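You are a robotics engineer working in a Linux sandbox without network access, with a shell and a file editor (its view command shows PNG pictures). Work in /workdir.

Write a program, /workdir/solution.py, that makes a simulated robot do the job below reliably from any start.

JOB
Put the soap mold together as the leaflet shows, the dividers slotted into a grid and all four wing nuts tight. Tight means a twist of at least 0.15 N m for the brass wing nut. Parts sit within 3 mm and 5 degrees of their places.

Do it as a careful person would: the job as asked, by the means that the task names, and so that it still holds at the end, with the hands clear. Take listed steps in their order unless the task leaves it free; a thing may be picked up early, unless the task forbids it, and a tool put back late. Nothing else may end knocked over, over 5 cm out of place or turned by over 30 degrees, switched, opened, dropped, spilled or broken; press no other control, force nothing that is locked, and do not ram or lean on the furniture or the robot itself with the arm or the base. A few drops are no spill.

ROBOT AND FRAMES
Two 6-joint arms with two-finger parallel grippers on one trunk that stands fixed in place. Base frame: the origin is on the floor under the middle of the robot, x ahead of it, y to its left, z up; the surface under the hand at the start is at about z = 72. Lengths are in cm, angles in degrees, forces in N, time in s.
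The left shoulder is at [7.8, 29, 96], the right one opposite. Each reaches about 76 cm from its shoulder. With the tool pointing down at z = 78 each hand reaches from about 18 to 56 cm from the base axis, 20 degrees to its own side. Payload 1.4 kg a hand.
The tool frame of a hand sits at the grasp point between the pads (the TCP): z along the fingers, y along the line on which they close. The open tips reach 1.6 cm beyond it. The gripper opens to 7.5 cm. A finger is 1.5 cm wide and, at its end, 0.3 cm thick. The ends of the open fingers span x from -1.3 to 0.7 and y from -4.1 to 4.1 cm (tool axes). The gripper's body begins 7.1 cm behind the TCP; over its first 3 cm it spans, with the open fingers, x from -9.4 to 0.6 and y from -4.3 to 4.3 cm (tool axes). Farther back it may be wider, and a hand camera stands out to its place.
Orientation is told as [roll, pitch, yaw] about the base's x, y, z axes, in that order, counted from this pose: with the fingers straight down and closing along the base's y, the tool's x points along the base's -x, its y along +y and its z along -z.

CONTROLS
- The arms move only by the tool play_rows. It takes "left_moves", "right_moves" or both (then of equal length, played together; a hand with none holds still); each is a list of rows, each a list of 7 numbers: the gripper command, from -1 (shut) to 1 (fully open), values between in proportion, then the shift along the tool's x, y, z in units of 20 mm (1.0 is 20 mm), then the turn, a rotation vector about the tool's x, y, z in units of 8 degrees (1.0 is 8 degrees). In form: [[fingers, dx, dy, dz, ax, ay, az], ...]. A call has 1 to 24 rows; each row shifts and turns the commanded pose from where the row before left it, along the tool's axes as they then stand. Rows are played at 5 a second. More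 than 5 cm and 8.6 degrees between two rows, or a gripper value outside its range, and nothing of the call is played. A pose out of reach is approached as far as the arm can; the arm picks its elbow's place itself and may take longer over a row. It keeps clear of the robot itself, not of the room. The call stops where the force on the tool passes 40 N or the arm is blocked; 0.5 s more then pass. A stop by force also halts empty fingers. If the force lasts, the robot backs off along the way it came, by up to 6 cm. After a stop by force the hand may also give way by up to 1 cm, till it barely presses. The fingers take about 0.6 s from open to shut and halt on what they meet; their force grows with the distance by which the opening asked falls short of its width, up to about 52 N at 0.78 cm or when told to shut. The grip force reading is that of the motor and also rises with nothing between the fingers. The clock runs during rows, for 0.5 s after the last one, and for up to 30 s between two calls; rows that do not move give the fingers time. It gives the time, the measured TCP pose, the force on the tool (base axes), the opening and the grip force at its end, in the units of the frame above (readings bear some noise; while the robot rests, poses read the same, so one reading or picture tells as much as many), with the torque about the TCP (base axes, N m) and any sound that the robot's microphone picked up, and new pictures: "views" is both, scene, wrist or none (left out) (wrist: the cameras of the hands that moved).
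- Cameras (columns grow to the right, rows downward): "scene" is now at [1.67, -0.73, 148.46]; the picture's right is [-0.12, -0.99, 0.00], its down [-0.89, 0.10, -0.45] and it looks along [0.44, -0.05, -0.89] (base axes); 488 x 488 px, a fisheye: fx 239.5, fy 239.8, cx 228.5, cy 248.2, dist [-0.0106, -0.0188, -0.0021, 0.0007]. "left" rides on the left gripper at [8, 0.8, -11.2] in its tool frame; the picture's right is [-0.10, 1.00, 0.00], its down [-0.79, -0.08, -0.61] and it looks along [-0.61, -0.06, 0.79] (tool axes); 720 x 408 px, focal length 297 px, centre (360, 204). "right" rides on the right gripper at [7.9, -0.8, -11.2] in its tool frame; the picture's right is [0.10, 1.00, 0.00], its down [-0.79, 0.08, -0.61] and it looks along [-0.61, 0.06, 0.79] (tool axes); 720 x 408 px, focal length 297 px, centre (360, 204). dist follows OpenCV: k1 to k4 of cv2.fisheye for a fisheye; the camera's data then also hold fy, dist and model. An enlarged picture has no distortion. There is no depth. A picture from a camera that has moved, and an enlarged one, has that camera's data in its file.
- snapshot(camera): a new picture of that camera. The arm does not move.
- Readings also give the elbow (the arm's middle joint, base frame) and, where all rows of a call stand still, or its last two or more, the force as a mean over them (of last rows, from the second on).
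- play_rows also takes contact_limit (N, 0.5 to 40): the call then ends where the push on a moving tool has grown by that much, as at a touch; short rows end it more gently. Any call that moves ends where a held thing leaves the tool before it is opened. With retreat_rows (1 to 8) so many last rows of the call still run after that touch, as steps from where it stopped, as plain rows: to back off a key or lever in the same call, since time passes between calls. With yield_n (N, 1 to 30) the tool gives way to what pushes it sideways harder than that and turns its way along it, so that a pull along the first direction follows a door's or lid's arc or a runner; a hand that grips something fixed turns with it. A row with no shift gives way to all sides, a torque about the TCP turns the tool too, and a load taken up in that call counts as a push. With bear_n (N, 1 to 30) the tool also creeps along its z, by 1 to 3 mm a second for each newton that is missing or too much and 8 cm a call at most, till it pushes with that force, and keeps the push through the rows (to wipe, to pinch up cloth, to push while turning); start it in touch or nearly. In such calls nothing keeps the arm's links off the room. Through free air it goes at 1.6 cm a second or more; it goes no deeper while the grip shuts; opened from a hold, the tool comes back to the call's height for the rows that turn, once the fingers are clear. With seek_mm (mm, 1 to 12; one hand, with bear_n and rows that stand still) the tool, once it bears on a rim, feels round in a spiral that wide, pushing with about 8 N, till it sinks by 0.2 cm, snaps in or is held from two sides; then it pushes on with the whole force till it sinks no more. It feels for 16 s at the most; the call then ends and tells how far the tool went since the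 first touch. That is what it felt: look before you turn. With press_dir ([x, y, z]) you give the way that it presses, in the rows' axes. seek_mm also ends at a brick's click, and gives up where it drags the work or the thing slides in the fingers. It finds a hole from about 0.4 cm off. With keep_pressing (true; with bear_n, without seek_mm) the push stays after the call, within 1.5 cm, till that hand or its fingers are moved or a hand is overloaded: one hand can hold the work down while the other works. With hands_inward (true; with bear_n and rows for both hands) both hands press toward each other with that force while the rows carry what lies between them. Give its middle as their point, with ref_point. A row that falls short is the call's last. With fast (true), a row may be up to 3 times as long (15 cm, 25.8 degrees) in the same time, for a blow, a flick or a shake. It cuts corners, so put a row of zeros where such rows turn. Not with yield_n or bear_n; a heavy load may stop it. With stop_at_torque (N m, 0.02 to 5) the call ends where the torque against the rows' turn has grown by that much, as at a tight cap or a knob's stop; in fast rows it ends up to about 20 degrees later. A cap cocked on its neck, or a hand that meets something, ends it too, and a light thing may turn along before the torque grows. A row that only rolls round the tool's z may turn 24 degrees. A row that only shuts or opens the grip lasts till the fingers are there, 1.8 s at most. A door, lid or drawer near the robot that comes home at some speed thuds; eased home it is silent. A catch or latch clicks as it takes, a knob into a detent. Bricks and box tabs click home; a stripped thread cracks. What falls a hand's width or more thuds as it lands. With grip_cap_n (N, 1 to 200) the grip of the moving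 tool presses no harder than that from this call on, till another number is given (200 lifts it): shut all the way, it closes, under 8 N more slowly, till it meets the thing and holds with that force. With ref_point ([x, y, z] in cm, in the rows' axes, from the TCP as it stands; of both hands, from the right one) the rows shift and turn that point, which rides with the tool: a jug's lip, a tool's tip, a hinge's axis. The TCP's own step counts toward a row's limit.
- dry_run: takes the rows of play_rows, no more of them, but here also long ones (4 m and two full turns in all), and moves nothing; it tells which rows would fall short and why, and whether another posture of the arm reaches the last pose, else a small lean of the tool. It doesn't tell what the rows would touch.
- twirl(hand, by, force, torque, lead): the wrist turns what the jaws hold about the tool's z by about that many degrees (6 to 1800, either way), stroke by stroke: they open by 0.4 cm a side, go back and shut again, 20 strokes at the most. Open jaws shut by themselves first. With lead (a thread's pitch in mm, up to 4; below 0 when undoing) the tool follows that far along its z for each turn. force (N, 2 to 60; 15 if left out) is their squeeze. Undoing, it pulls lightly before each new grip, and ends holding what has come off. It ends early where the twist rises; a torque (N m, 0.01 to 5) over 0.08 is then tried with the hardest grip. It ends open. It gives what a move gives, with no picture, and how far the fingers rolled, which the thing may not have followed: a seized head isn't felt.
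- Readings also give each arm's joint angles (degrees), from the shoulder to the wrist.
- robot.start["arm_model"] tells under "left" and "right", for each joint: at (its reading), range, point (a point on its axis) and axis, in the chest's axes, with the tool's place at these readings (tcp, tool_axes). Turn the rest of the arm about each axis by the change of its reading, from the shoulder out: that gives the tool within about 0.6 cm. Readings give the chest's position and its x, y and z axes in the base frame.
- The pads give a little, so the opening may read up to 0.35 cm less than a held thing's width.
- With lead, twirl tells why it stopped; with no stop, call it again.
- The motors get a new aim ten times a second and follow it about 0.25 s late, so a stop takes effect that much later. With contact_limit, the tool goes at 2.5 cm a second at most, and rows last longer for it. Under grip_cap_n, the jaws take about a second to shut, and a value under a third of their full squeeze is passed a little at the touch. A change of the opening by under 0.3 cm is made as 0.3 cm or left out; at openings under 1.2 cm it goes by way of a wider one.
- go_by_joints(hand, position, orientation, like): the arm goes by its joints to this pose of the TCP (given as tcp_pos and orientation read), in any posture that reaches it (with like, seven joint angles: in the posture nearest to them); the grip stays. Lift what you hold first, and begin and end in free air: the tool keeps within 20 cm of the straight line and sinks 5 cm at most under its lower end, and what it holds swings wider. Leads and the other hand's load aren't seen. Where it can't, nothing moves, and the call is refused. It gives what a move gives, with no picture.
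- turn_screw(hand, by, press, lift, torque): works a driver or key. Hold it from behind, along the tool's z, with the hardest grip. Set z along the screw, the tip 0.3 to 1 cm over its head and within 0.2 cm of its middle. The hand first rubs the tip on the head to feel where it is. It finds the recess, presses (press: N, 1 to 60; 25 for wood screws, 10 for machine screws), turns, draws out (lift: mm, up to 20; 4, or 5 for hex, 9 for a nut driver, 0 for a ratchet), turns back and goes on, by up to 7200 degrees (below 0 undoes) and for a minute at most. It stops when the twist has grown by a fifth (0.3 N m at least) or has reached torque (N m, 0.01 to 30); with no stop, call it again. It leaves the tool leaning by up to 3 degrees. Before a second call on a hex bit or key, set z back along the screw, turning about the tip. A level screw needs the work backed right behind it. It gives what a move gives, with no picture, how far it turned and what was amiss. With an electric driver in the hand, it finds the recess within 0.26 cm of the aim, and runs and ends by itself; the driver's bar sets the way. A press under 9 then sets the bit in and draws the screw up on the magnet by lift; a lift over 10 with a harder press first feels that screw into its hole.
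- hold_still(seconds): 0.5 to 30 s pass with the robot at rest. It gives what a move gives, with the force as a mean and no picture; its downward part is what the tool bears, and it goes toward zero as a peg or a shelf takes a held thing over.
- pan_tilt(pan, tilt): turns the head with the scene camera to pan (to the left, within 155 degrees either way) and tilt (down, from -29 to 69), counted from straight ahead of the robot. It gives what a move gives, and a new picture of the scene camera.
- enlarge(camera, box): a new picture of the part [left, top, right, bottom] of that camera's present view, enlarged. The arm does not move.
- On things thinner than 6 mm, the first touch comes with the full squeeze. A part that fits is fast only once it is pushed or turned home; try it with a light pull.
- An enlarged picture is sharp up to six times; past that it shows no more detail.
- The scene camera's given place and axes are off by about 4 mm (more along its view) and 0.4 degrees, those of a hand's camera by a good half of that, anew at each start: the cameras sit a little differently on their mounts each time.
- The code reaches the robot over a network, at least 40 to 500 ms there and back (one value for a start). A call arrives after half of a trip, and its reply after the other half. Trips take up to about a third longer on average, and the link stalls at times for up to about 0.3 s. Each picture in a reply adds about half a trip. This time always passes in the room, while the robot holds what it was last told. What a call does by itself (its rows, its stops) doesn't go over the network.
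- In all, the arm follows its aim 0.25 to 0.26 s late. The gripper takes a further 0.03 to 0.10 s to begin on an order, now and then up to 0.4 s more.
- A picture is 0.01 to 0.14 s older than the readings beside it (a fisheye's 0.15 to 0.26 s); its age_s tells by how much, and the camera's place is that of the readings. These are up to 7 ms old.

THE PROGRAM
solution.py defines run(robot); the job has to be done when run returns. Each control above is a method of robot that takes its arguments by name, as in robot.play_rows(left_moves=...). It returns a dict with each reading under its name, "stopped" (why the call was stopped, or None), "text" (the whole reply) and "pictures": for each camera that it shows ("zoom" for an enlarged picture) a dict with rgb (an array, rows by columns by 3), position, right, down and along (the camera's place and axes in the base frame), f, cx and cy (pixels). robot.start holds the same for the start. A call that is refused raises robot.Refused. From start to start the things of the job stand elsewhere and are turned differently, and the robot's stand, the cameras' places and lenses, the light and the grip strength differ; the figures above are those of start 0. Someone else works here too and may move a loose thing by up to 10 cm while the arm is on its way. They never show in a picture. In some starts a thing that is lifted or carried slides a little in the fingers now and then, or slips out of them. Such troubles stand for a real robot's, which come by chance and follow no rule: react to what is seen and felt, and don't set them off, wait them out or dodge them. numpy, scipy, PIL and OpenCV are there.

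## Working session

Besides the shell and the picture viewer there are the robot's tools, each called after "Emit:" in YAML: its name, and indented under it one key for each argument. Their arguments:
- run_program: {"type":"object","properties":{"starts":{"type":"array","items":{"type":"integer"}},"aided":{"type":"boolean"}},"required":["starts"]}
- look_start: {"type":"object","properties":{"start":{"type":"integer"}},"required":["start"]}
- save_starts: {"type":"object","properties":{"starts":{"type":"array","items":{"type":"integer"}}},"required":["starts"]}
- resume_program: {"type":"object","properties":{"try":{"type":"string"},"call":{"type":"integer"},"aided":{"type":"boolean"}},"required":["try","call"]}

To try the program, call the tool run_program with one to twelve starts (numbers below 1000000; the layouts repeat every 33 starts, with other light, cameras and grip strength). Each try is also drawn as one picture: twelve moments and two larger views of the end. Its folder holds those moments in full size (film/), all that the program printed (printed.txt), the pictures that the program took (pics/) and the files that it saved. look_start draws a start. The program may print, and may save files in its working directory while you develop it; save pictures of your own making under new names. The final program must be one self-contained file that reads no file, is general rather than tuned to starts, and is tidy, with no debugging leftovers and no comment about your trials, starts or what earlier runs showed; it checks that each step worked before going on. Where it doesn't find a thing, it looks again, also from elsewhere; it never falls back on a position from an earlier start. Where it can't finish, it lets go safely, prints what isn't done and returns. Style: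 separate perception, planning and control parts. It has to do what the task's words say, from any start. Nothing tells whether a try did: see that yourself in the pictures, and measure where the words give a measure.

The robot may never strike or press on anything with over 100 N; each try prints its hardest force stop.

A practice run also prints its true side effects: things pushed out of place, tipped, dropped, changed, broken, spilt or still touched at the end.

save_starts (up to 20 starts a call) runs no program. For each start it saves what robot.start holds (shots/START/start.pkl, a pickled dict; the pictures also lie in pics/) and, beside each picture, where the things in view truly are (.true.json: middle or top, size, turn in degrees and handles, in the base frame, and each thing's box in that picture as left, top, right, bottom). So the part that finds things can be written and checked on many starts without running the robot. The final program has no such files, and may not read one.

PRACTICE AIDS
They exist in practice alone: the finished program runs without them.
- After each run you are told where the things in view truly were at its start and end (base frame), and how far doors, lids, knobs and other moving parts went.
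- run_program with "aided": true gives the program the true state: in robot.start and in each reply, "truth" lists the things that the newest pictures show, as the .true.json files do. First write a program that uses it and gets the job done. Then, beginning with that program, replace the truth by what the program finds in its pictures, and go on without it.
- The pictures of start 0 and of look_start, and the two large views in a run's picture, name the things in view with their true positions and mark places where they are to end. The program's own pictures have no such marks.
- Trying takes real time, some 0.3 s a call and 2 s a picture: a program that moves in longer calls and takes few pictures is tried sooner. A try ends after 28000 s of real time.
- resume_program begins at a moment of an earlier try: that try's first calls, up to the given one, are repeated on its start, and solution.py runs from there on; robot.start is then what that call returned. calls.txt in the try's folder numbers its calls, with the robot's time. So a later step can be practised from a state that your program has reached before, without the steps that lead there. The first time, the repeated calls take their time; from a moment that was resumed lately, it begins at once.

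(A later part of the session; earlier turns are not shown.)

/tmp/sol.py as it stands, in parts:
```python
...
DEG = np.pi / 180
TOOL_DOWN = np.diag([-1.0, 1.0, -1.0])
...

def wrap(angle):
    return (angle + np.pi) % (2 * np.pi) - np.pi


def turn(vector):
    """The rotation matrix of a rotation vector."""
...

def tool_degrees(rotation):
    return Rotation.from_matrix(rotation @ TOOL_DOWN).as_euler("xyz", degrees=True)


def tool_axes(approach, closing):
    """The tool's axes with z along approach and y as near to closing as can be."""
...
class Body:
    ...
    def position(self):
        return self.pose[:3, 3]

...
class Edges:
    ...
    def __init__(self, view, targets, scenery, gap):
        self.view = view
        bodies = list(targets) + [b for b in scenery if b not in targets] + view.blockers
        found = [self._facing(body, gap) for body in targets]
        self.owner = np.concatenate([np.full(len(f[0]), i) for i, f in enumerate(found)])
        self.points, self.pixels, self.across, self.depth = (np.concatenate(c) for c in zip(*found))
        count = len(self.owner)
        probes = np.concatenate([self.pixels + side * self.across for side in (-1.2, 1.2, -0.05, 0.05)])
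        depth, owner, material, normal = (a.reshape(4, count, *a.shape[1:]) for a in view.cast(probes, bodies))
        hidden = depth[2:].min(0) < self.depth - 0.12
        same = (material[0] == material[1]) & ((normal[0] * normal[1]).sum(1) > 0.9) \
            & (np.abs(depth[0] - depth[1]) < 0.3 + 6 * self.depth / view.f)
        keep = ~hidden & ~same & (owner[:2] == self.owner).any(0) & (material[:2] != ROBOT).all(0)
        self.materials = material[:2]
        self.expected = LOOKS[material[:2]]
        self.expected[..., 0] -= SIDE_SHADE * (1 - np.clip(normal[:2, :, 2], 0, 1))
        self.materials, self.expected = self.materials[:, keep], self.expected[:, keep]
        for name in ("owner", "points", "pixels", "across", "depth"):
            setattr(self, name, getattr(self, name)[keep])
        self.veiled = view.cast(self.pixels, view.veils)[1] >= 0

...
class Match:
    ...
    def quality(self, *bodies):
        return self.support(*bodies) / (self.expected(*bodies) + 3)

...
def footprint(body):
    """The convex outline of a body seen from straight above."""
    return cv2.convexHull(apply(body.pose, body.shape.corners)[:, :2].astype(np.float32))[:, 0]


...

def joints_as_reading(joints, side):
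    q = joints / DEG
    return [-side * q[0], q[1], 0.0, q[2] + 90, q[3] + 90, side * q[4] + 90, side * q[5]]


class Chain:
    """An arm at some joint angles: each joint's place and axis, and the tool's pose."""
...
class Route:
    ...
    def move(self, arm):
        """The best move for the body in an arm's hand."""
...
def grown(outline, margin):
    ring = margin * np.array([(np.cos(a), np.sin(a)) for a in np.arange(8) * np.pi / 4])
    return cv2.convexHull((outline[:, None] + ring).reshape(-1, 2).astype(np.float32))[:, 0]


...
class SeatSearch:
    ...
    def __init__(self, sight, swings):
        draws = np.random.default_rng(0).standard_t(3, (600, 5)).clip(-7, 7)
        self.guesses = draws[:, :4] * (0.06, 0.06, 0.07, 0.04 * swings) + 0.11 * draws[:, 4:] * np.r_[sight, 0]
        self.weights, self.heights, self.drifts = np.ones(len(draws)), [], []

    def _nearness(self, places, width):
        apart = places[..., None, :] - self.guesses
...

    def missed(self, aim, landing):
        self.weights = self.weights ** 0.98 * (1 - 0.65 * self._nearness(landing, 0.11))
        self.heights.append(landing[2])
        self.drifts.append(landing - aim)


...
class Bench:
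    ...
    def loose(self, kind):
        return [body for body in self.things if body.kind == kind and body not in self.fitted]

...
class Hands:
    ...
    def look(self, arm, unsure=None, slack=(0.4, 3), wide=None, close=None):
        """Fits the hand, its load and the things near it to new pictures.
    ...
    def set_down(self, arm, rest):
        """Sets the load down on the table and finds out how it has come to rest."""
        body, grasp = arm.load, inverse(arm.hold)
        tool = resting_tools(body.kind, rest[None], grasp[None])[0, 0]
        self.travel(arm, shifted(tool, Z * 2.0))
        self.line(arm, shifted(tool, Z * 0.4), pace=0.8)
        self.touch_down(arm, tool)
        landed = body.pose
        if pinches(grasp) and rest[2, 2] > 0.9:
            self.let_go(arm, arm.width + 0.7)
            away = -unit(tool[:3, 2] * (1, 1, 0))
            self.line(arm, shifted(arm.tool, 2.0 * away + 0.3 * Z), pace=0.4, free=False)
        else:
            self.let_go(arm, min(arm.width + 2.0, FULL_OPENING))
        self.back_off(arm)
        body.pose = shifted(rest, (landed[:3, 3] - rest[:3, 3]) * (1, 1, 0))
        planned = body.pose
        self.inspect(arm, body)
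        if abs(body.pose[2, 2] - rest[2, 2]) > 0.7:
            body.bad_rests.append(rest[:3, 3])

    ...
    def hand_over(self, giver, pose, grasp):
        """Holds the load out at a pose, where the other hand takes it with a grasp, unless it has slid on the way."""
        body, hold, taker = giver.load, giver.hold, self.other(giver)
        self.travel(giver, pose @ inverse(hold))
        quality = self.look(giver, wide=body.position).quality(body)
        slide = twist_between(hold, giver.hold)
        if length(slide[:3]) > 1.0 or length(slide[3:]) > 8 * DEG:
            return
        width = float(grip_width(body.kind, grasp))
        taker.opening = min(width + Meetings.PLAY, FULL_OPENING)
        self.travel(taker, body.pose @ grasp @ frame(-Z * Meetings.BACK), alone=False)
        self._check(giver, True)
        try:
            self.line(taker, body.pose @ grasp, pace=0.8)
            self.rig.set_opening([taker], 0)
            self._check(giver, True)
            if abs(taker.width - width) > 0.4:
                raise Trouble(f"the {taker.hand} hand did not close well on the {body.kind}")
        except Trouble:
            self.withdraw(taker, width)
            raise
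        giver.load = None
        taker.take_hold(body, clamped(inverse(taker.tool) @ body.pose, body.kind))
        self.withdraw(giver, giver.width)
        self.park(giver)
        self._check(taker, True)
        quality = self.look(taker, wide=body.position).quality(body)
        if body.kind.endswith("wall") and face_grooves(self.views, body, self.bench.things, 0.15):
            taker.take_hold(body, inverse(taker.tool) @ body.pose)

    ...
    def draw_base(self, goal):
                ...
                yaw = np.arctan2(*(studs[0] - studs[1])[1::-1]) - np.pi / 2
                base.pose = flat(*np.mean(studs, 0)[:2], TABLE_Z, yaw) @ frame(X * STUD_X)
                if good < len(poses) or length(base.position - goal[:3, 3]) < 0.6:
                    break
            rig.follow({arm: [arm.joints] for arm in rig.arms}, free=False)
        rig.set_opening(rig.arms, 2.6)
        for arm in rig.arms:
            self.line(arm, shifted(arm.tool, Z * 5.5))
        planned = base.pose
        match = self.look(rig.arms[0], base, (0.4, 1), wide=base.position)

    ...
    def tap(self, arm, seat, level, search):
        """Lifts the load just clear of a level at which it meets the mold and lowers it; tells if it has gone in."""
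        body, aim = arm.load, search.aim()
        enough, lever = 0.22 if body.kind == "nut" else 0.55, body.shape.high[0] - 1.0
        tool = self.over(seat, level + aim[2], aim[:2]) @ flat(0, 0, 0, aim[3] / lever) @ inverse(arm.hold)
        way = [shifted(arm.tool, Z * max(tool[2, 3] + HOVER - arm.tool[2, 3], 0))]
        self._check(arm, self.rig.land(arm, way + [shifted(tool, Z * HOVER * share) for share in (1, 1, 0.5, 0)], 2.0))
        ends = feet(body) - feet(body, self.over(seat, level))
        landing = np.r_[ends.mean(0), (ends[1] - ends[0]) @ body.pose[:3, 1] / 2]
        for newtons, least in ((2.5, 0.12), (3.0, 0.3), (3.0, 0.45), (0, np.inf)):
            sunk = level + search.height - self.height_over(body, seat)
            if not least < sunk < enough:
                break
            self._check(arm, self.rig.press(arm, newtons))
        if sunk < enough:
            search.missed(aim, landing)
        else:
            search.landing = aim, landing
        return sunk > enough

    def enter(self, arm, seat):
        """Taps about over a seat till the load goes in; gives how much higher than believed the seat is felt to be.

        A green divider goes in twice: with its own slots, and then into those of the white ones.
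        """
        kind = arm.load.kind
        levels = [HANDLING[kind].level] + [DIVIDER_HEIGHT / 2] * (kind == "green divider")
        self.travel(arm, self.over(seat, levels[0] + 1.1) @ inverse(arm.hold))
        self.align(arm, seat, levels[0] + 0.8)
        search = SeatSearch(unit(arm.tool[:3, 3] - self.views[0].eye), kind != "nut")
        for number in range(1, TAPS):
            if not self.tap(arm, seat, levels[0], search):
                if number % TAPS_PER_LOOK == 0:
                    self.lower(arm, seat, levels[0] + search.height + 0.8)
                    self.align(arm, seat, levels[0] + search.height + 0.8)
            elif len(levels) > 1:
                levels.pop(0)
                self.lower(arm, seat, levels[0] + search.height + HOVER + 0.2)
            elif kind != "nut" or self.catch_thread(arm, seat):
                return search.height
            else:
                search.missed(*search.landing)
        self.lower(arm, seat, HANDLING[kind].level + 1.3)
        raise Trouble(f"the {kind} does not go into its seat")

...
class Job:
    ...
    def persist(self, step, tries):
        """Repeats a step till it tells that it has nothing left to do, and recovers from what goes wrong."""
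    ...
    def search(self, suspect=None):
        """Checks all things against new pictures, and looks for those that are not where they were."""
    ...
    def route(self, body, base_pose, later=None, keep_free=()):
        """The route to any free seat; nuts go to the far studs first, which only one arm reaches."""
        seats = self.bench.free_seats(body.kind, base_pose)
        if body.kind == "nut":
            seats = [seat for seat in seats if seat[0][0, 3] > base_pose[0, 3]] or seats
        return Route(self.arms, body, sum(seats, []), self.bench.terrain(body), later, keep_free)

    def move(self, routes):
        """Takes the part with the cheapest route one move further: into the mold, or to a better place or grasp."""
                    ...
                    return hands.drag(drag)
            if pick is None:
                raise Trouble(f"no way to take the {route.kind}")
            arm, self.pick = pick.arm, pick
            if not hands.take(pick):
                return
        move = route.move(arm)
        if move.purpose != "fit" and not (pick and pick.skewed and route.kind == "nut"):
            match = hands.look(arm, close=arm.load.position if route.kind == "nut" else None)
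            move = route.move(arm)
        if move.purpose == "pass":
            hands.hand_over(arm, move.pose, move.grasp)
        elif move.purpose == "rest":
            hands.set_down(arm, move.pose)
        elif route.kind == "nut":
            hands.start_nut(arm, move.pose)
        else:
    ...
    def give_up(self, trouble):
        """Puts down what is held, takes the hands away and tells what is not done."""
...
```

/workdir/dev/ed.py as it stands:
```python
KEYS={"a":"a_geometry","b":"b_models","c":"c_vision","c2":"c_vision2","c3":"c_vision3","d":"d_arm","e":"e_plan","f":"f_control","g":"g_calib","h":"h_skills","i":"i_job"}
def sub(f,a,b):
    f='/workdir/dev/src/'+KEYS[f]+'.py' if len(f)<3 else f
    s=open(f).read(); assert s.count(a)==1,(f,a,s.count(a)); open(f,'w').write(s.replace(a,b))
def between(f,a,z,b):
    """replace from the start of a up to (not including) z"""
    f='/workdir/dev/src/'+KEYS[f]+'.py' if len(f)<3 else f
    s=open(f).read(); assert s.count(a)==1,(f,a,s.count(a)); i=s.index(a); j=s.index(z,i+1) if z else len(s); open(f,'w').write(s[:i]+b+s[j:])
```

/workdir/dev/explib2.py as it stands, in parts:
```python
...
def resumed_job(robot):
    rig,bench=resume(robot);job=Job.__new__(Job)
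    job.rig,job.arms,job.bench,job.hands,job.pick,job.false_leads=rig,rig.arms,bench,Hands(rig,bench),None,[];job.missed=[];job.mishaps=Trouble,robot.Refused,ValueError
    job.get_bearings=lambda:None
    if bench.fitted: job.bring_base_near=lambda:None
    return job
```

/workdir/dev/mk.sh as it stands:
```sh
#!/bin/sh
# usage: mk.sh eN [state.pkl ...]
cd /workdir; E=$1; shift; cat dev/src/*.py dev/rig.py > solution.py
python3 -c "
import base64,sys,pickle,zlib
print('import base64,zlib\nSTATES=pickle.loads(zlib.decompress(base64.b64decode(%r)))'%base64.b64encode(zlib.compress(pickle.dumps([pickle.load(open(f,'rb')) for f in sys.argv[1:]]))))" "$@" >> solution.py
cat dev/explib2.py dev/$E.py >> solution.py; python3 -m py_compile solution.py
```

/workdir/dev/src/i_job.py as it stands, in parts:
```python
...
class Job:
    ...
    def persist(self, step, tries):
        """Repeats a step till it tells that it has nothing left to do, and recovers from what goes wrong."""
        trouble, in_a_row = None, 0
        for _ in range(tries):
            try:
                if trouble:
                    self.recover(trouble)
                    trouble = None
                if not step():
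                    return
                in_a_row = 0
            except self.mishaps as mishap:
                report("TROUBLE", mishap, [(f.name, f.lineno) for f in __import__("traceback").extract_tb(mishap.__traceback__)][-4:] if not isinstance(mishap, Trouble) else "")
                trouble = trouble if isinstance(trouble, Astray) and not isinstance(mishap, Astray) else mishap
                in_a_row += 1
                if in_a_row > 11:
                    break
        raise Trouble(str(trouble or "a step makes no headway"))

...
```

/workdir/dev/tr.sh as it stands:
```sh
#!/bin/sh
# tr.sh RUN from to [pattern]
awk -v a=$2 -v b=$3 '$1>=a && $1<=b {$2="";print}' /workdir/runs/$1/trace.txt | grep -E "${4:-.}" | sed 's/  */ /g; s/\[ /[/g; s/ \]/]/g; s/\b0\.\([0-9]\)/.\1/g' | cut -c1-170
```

```bash
cd /workdir/dev; sed -n 184,188p src/c_vision.py; cat > p.py <<'E'
from ed import *
sub('a','''def wrap(angle):
    return (angle + np.pi) % (2 * np.pi) - np.pi


''','')
sub('a','''def tool_degrees(rotation):
    return Rotation.from_matrix(rotation @ TOOL_DOWN).as_euler("xyz", degrees=True)


''','')
sub('d','''def joints_as_reading(joints, side):
    q = joints / DEG
    return [-side * q[0], q[1], 0.0, q[2] + 90, q[3] + 90, side * q[4] + 90, side * q[5]]


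''','')
sub('c','        count = len(self.owner)\n','')
sub('h','        planned = body.pose\n        self.inspect','        planned = body.pose   # DEV\n        self.inspect')
sub('h','        planned = base.pose\n','        planned = base.pose   # DEV\n')
sub('h','match = self.look(rig.arms[0], base, (0.4, 1), wide=base.position)','match = self.look(rig.arms[0], base, (0.4, 1), wide=base.position)   # BARE')
sub('h','quality = self.look(giver, wide=body.position).quality(body)','quality = self.look(giver, wide=body.position).quality(body)   # BARE')
sub('h','quality = self.look(taker, wide=body.position).quality(body)','quality = self.look(taker, wide=body.position).quality(body)   # BARE')
sub('i','match = hands.look(arm, close=arm.load.position if route.kind == "nut" else None)','match = hands.look(arm, close=arm.load.position if route.kind == "nut" else None)   # BARE')
sub('h','''        if sunk < enough:
            search.missed(aim, landing)
        else:
            search.landing = aim, landing
        return sunk > enough''','''        search.last = aim, landing
        if sunk < enough:
            search.missed()
        return sunk >= enough''')
sub('h','search.missed(*search.landing)','search.missed()')
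sub('e','''    def missed(self, aim, landing):
''','''    def missed(self):
        aim, landing = self.last
''')
sub('e','''        self.weights, self.heights, self.drifts = np.ones(len(draws)), [], []
''','''        self.weights, self.heights, self.drifts = np.ones(len(draws)), [], []
        self.last = None                  # where the last tap was aimed and where it landed
''')
E
python3 p.py; cat >> rig.py <<'E'
def wrap(angle): return (angle + np.pi) % (2 * np.pi) - np.pi
def tool_degrees(rotation): return Rotation.from_matrix(rotation @ TOOL_DOWN).as_euler("xyz", degrees=True)
E
grep -n "tool_degrees\|def wrap" lib.py | head -3; head -12 lib.py; python3 final.py /tmp/sol.py; grep -n "self.look(giver\|hands.look(arm, close\|self.look(rig.arms" /tmp/sol.py
```

```text
        self.owner = np.concatenate([np.full(len(f[0]), i) for i, f in enumerate(found)])
        self.points, self.pixels, self.across, self.depth = (np.concatenate(c) for c in zip(*found))
        count = len(self.owner)
        probes = np.concatenate([self.pixels + side * self.across for side in (-1.2, 1.2, -0.05, 0.05)])
        depth, owner, material, normal = (a.reshape(4, count, *a.shape[1:]) for a in view.cast(probes, bodies))
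import glob,pickle,json,sys,time,os
_src=''.join(open(f).read() for f in sorted(glob.glob('/workdir/dev/src/*.py')))
open('/tmp/_built.py','w').write(_src)
exec(compile(_src,'/tmp/_built.py','exec'))
np.set_printoptions(precision=2,suppress=True,linewidth=200)
KIND={'long mold wall':'long wall','short mold wall':'short wall','dark clamp bar':'bar','long white divider':'white divider','short green divider':'green divider'}
def nut_lying(c,yaw):
    ax=np.array([np.cos(yaw),np.sin(yaw),0]); return frame(np.array([c[0],c[1],72.75])-0.95*ax,np.column_stack([np.cross(Z,ax),Z,ax]))
def truth_bodies(T):
    out=[]
    for t in T:
        c=t['centre'];y=t['yaw']*DEG
unused in __init__ {'count'}
never used: []
undefined: set()
suspect words: [] lines 3467 longest 131
2865:        self.look(giver, wide=body.position)
2928:        self.look(rig.arms[0], base, (0.4, 1), wide=base.position)
3384:            hands.look(arm, close=arm.load.position if route.kind == "nut" else None)/workdir/dev/final.py:8: DeprecationWarning: 'count' is passed as positional argument
  l=re.sub(r'\b\w+ = (?=.*# BARE$)','',l,1) if l.endswith('# BARE') else l
```

```bash
cd /workdir/dev; cat > p.py <<'E'
from ed import *
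sub('c','''for c in zip(*found))
        probes =''','''for c in zip(*found))
        count = len(self.owner)
        probes =''')
E
python3 p.py; diff bak/src_044/c_vision.py src/c_vision.py && echo same; sed -i "s/'',l,1) if/'',l,count=1) if/" final.py; grep -n "\bcount\b" src/c_vision2.py src/c_vision3.py src/d_arm.py src/g_calib.py | head; cat >> lib.py <<'E'
def wrap(angle): return (angle + np.pi) % (2 * np.pi) - np.pi
def tool_degrees(rotation): return Rotation.from_matrix(rotation @ TOOL_DOWN).as_euler("xyz", degrees=True)
E
```

```text
same
src/c_vision2.py:61:        count, labels, stats, _ = cv2.connectedComponentsWithStats(blue)
src/c_vision2.py:93:                count = int(min(length(b - a) / 6 + 0.7, 14 / len(pieces) + 2))
src/c_vision2.py:94:                spots = a + (b - a) * ((np.arange(count) + 0.5) / max(count, 1))[:, None]
src/c_vision2.py:101:    def candidates(self, pieces, material, known, yaws, count, spacing=0.4):
src/c_vision2.py:128:            if worth > 0.2 and len(picked) < count and all(np.hypot(x - a, y - b) > 2.5 for a, b, _ in picked):
src/c_vision2.py:252:def find_parts(table, kind, known, count, bias=lambda body: 0):
src/c_vision2.py:253:    """Up to count loose parts of a kind, among what the known things leave unexplained."""
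src/c_vision2.py:257:        if min(quality, quality + bias(body)) > LEAST_QUALITY and len(found) < count \
src/c_vision2.py:346:    for kind, count in lacking(known).items():
src/c_vision2.py:354:            things += find_parts(table, kind, things, count)
```

```bash
cd /workdir; sed -i '61s/count, labels/_, labels/' dev/src/c_vision2.py; python3 dev/final.py /tmp/sol.py; cat > dev/e30.py <<'E'
def go(robot):
    MAX_CALLS[0]=90;MAX_WALL[0]=900
    job=resumed_job(robot);bench=job.bench
    def step():
        b=max(bench.loose('nut'),key=lambda b:b.position[0])
        if b.position[0]<62: return False
        job.move([job.route(b,bench.base.pose,None,[grown(footprint(bench.base),3)])]);return True
    try: job.persist(step,6);print('DONE')
    except Trouble as e: job.give_up(e)
E
sh dev/mk.sh e30 runs/044_start37/state_0569_tight.pkl
```

```text
never used: []
undefined: set()
suspect words: [] lines 3468 longest 131
```

Emit:
resume_program:
  try: "044_start37"
  call: 569
  aided: true

```text
start 37: the program ran to its end; ended at 1092 s after 44 calls; force stops 0; side effects: none; picture: runs/045_start37/film.png
truly, at the start (base frame, cm): long mold wall middle [45.5, 6.5, 74.5], turned -3.0 degrees; short mold wall middle [57.9, -38.3, 74.5], turned 81.0 degrees; dark clamp bar middle [47.6, -58.6, 72.6], turned -135.0 degrees; long mold wall middle [57.1, 13.3, 74.5], turned 4.0 degrees; short mold wall middle [64.9, -39.1, 74.5], turned -78.0 degrees; dark clamp bar middle [34.0, 34.1, 72.6], turned -66.0 degrees; long white divider middle [53.4, 26.6, 75.0], turned 6.0 degrees; long white divider middle [53.9, 22.4, 75.0], turned 6.0 degrees; short green divider middle [47.1, -32.6, 75.0], turned -21.0 degrees; short green divider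 middle [45.6, -36.6, 75.0], turned -21.0 degrees; short green divider middle [44.1, -40.5, 75.0], turned -21.0 degrees; short green divider middle [42.7, -44.4, 75.0], turned -21.0 degrees; brass wing nut middle [72.9, 7.0, 72.7], turned -7.0 degrees; brass wing nut middle [38.3, -23.0, 72.7], turned -94.0 degrees; brass wing nut middle [35.5, -1.8, 72.7], turned 48.0 degrees; brass wing nut middle [34.3, -9.2, 72.7], turned -153.0 degrees
truly, at the end (base frame, cm): long mold wall middle [28.1, -11.8, 76.9], turned 88.0 degrees; short mold wall middle [36.7, -0.7, 76.9], turned -2.0 degrees; dark clamp bar middle [36.0, -23.4, 80.0], turned 178.0 degrees; long mold wall middle [44.8, -12.3, 76.9], turned -92.0 degrees; short mold wall middle [36.0, -23.4, 76.9], turned 178.0 degrees; dark clamp bar middle [36.7, -0.8, 80.0], turned -2.0 degrees; long white divider middle [38.8, -12.1, 76.6], turned -92.0 degrees; long white divider middle [33.9, -11.9, 76.6], turned -92.0 degrees; short green divider middle [36.5, -5.5, 76.6], turned -2.0 degrees; short green divider middle [36.4, -9.9, 76.6], turned -2.0 degrees; short green divider middle [36.3, -14.2, 76.6], turned -2.0 degrees; short green divider middle [36.2, -18.5, 76.6], turned -2.0 degrees; brass wing nut middle [33.6, 7.7, 73.0], turned -55.0 degrees; brass wing nut middle [44.7, -23.6, 82.1], turned 84.0 degrees; brass wing nut middle [30.7, -36.5, 72.6], turned 26.0 degrees; narrow divider holder middle [53.6, 24.7, 73.0], turned -85.0 degrees
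DONE
wall 73 s, cpu 11 s, 45 calls
```

```bash
cd /workdir; sh dev/tr.sh 045_start37 0 100 'plan|drag|now|TROUBLE|take|shut|true' | cut -c1-140
```

```text
0 plan nut inf [72.63 8.4 72.76]
0 or drag 8.48
6 drag left nut [.26 .08 .03] [-12. 0. 0.] [-62. 0. 92.04] ([72.9, 7.0, 72.7], -7.0, 90)
11 dragged [.32 -.04 .13 -.26 -.57 .1] [3.5, -1.0, -3.3]
15 TROUBLE the nut is not where it was
21 plan nut 2.89 [67.11 7.64 72.71]
25 take left nut [-.03 .12 .07 7.56 -17.73 -2.93] skew [0. 0. 0.]
31 shut .9 [.33 -.01 .05]
44 true ([33.6, 7.7, 73.0], -55.0, 0)
```

```bash
cd /workdir/dev; cat > p.py <<'E'
from ed import *
sub('i','''                trouble = trouble if isinstance(trouble, Astray) and''','''                print(f"Setback at {self.rig.reply['time']:.0f} s: {mishap}.")
                trouble = trouble if isinstance(trouble, Astray) and''')
E
python3 p.py; python3 final.py; ls ../runs/044_start51 | grep -v "^look\|^state"; ls ../runs/044_start51/film; cp -r src bak/src_046
```

```text
never used: []
undefined: set()
suspect words: [] lines 3469 longest 131
calls.txt
film
film.png
log.pkl
pics
printed.txt
solution.py
trace.txt
00_0s.png
01_62s.png
02_90s.png
03_132s.png
04_192s.png
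05_242s.png
06_338s.png
07_422s.png
08_593s.png
09_818s.png
10_910s.png
11_1016s.png
```

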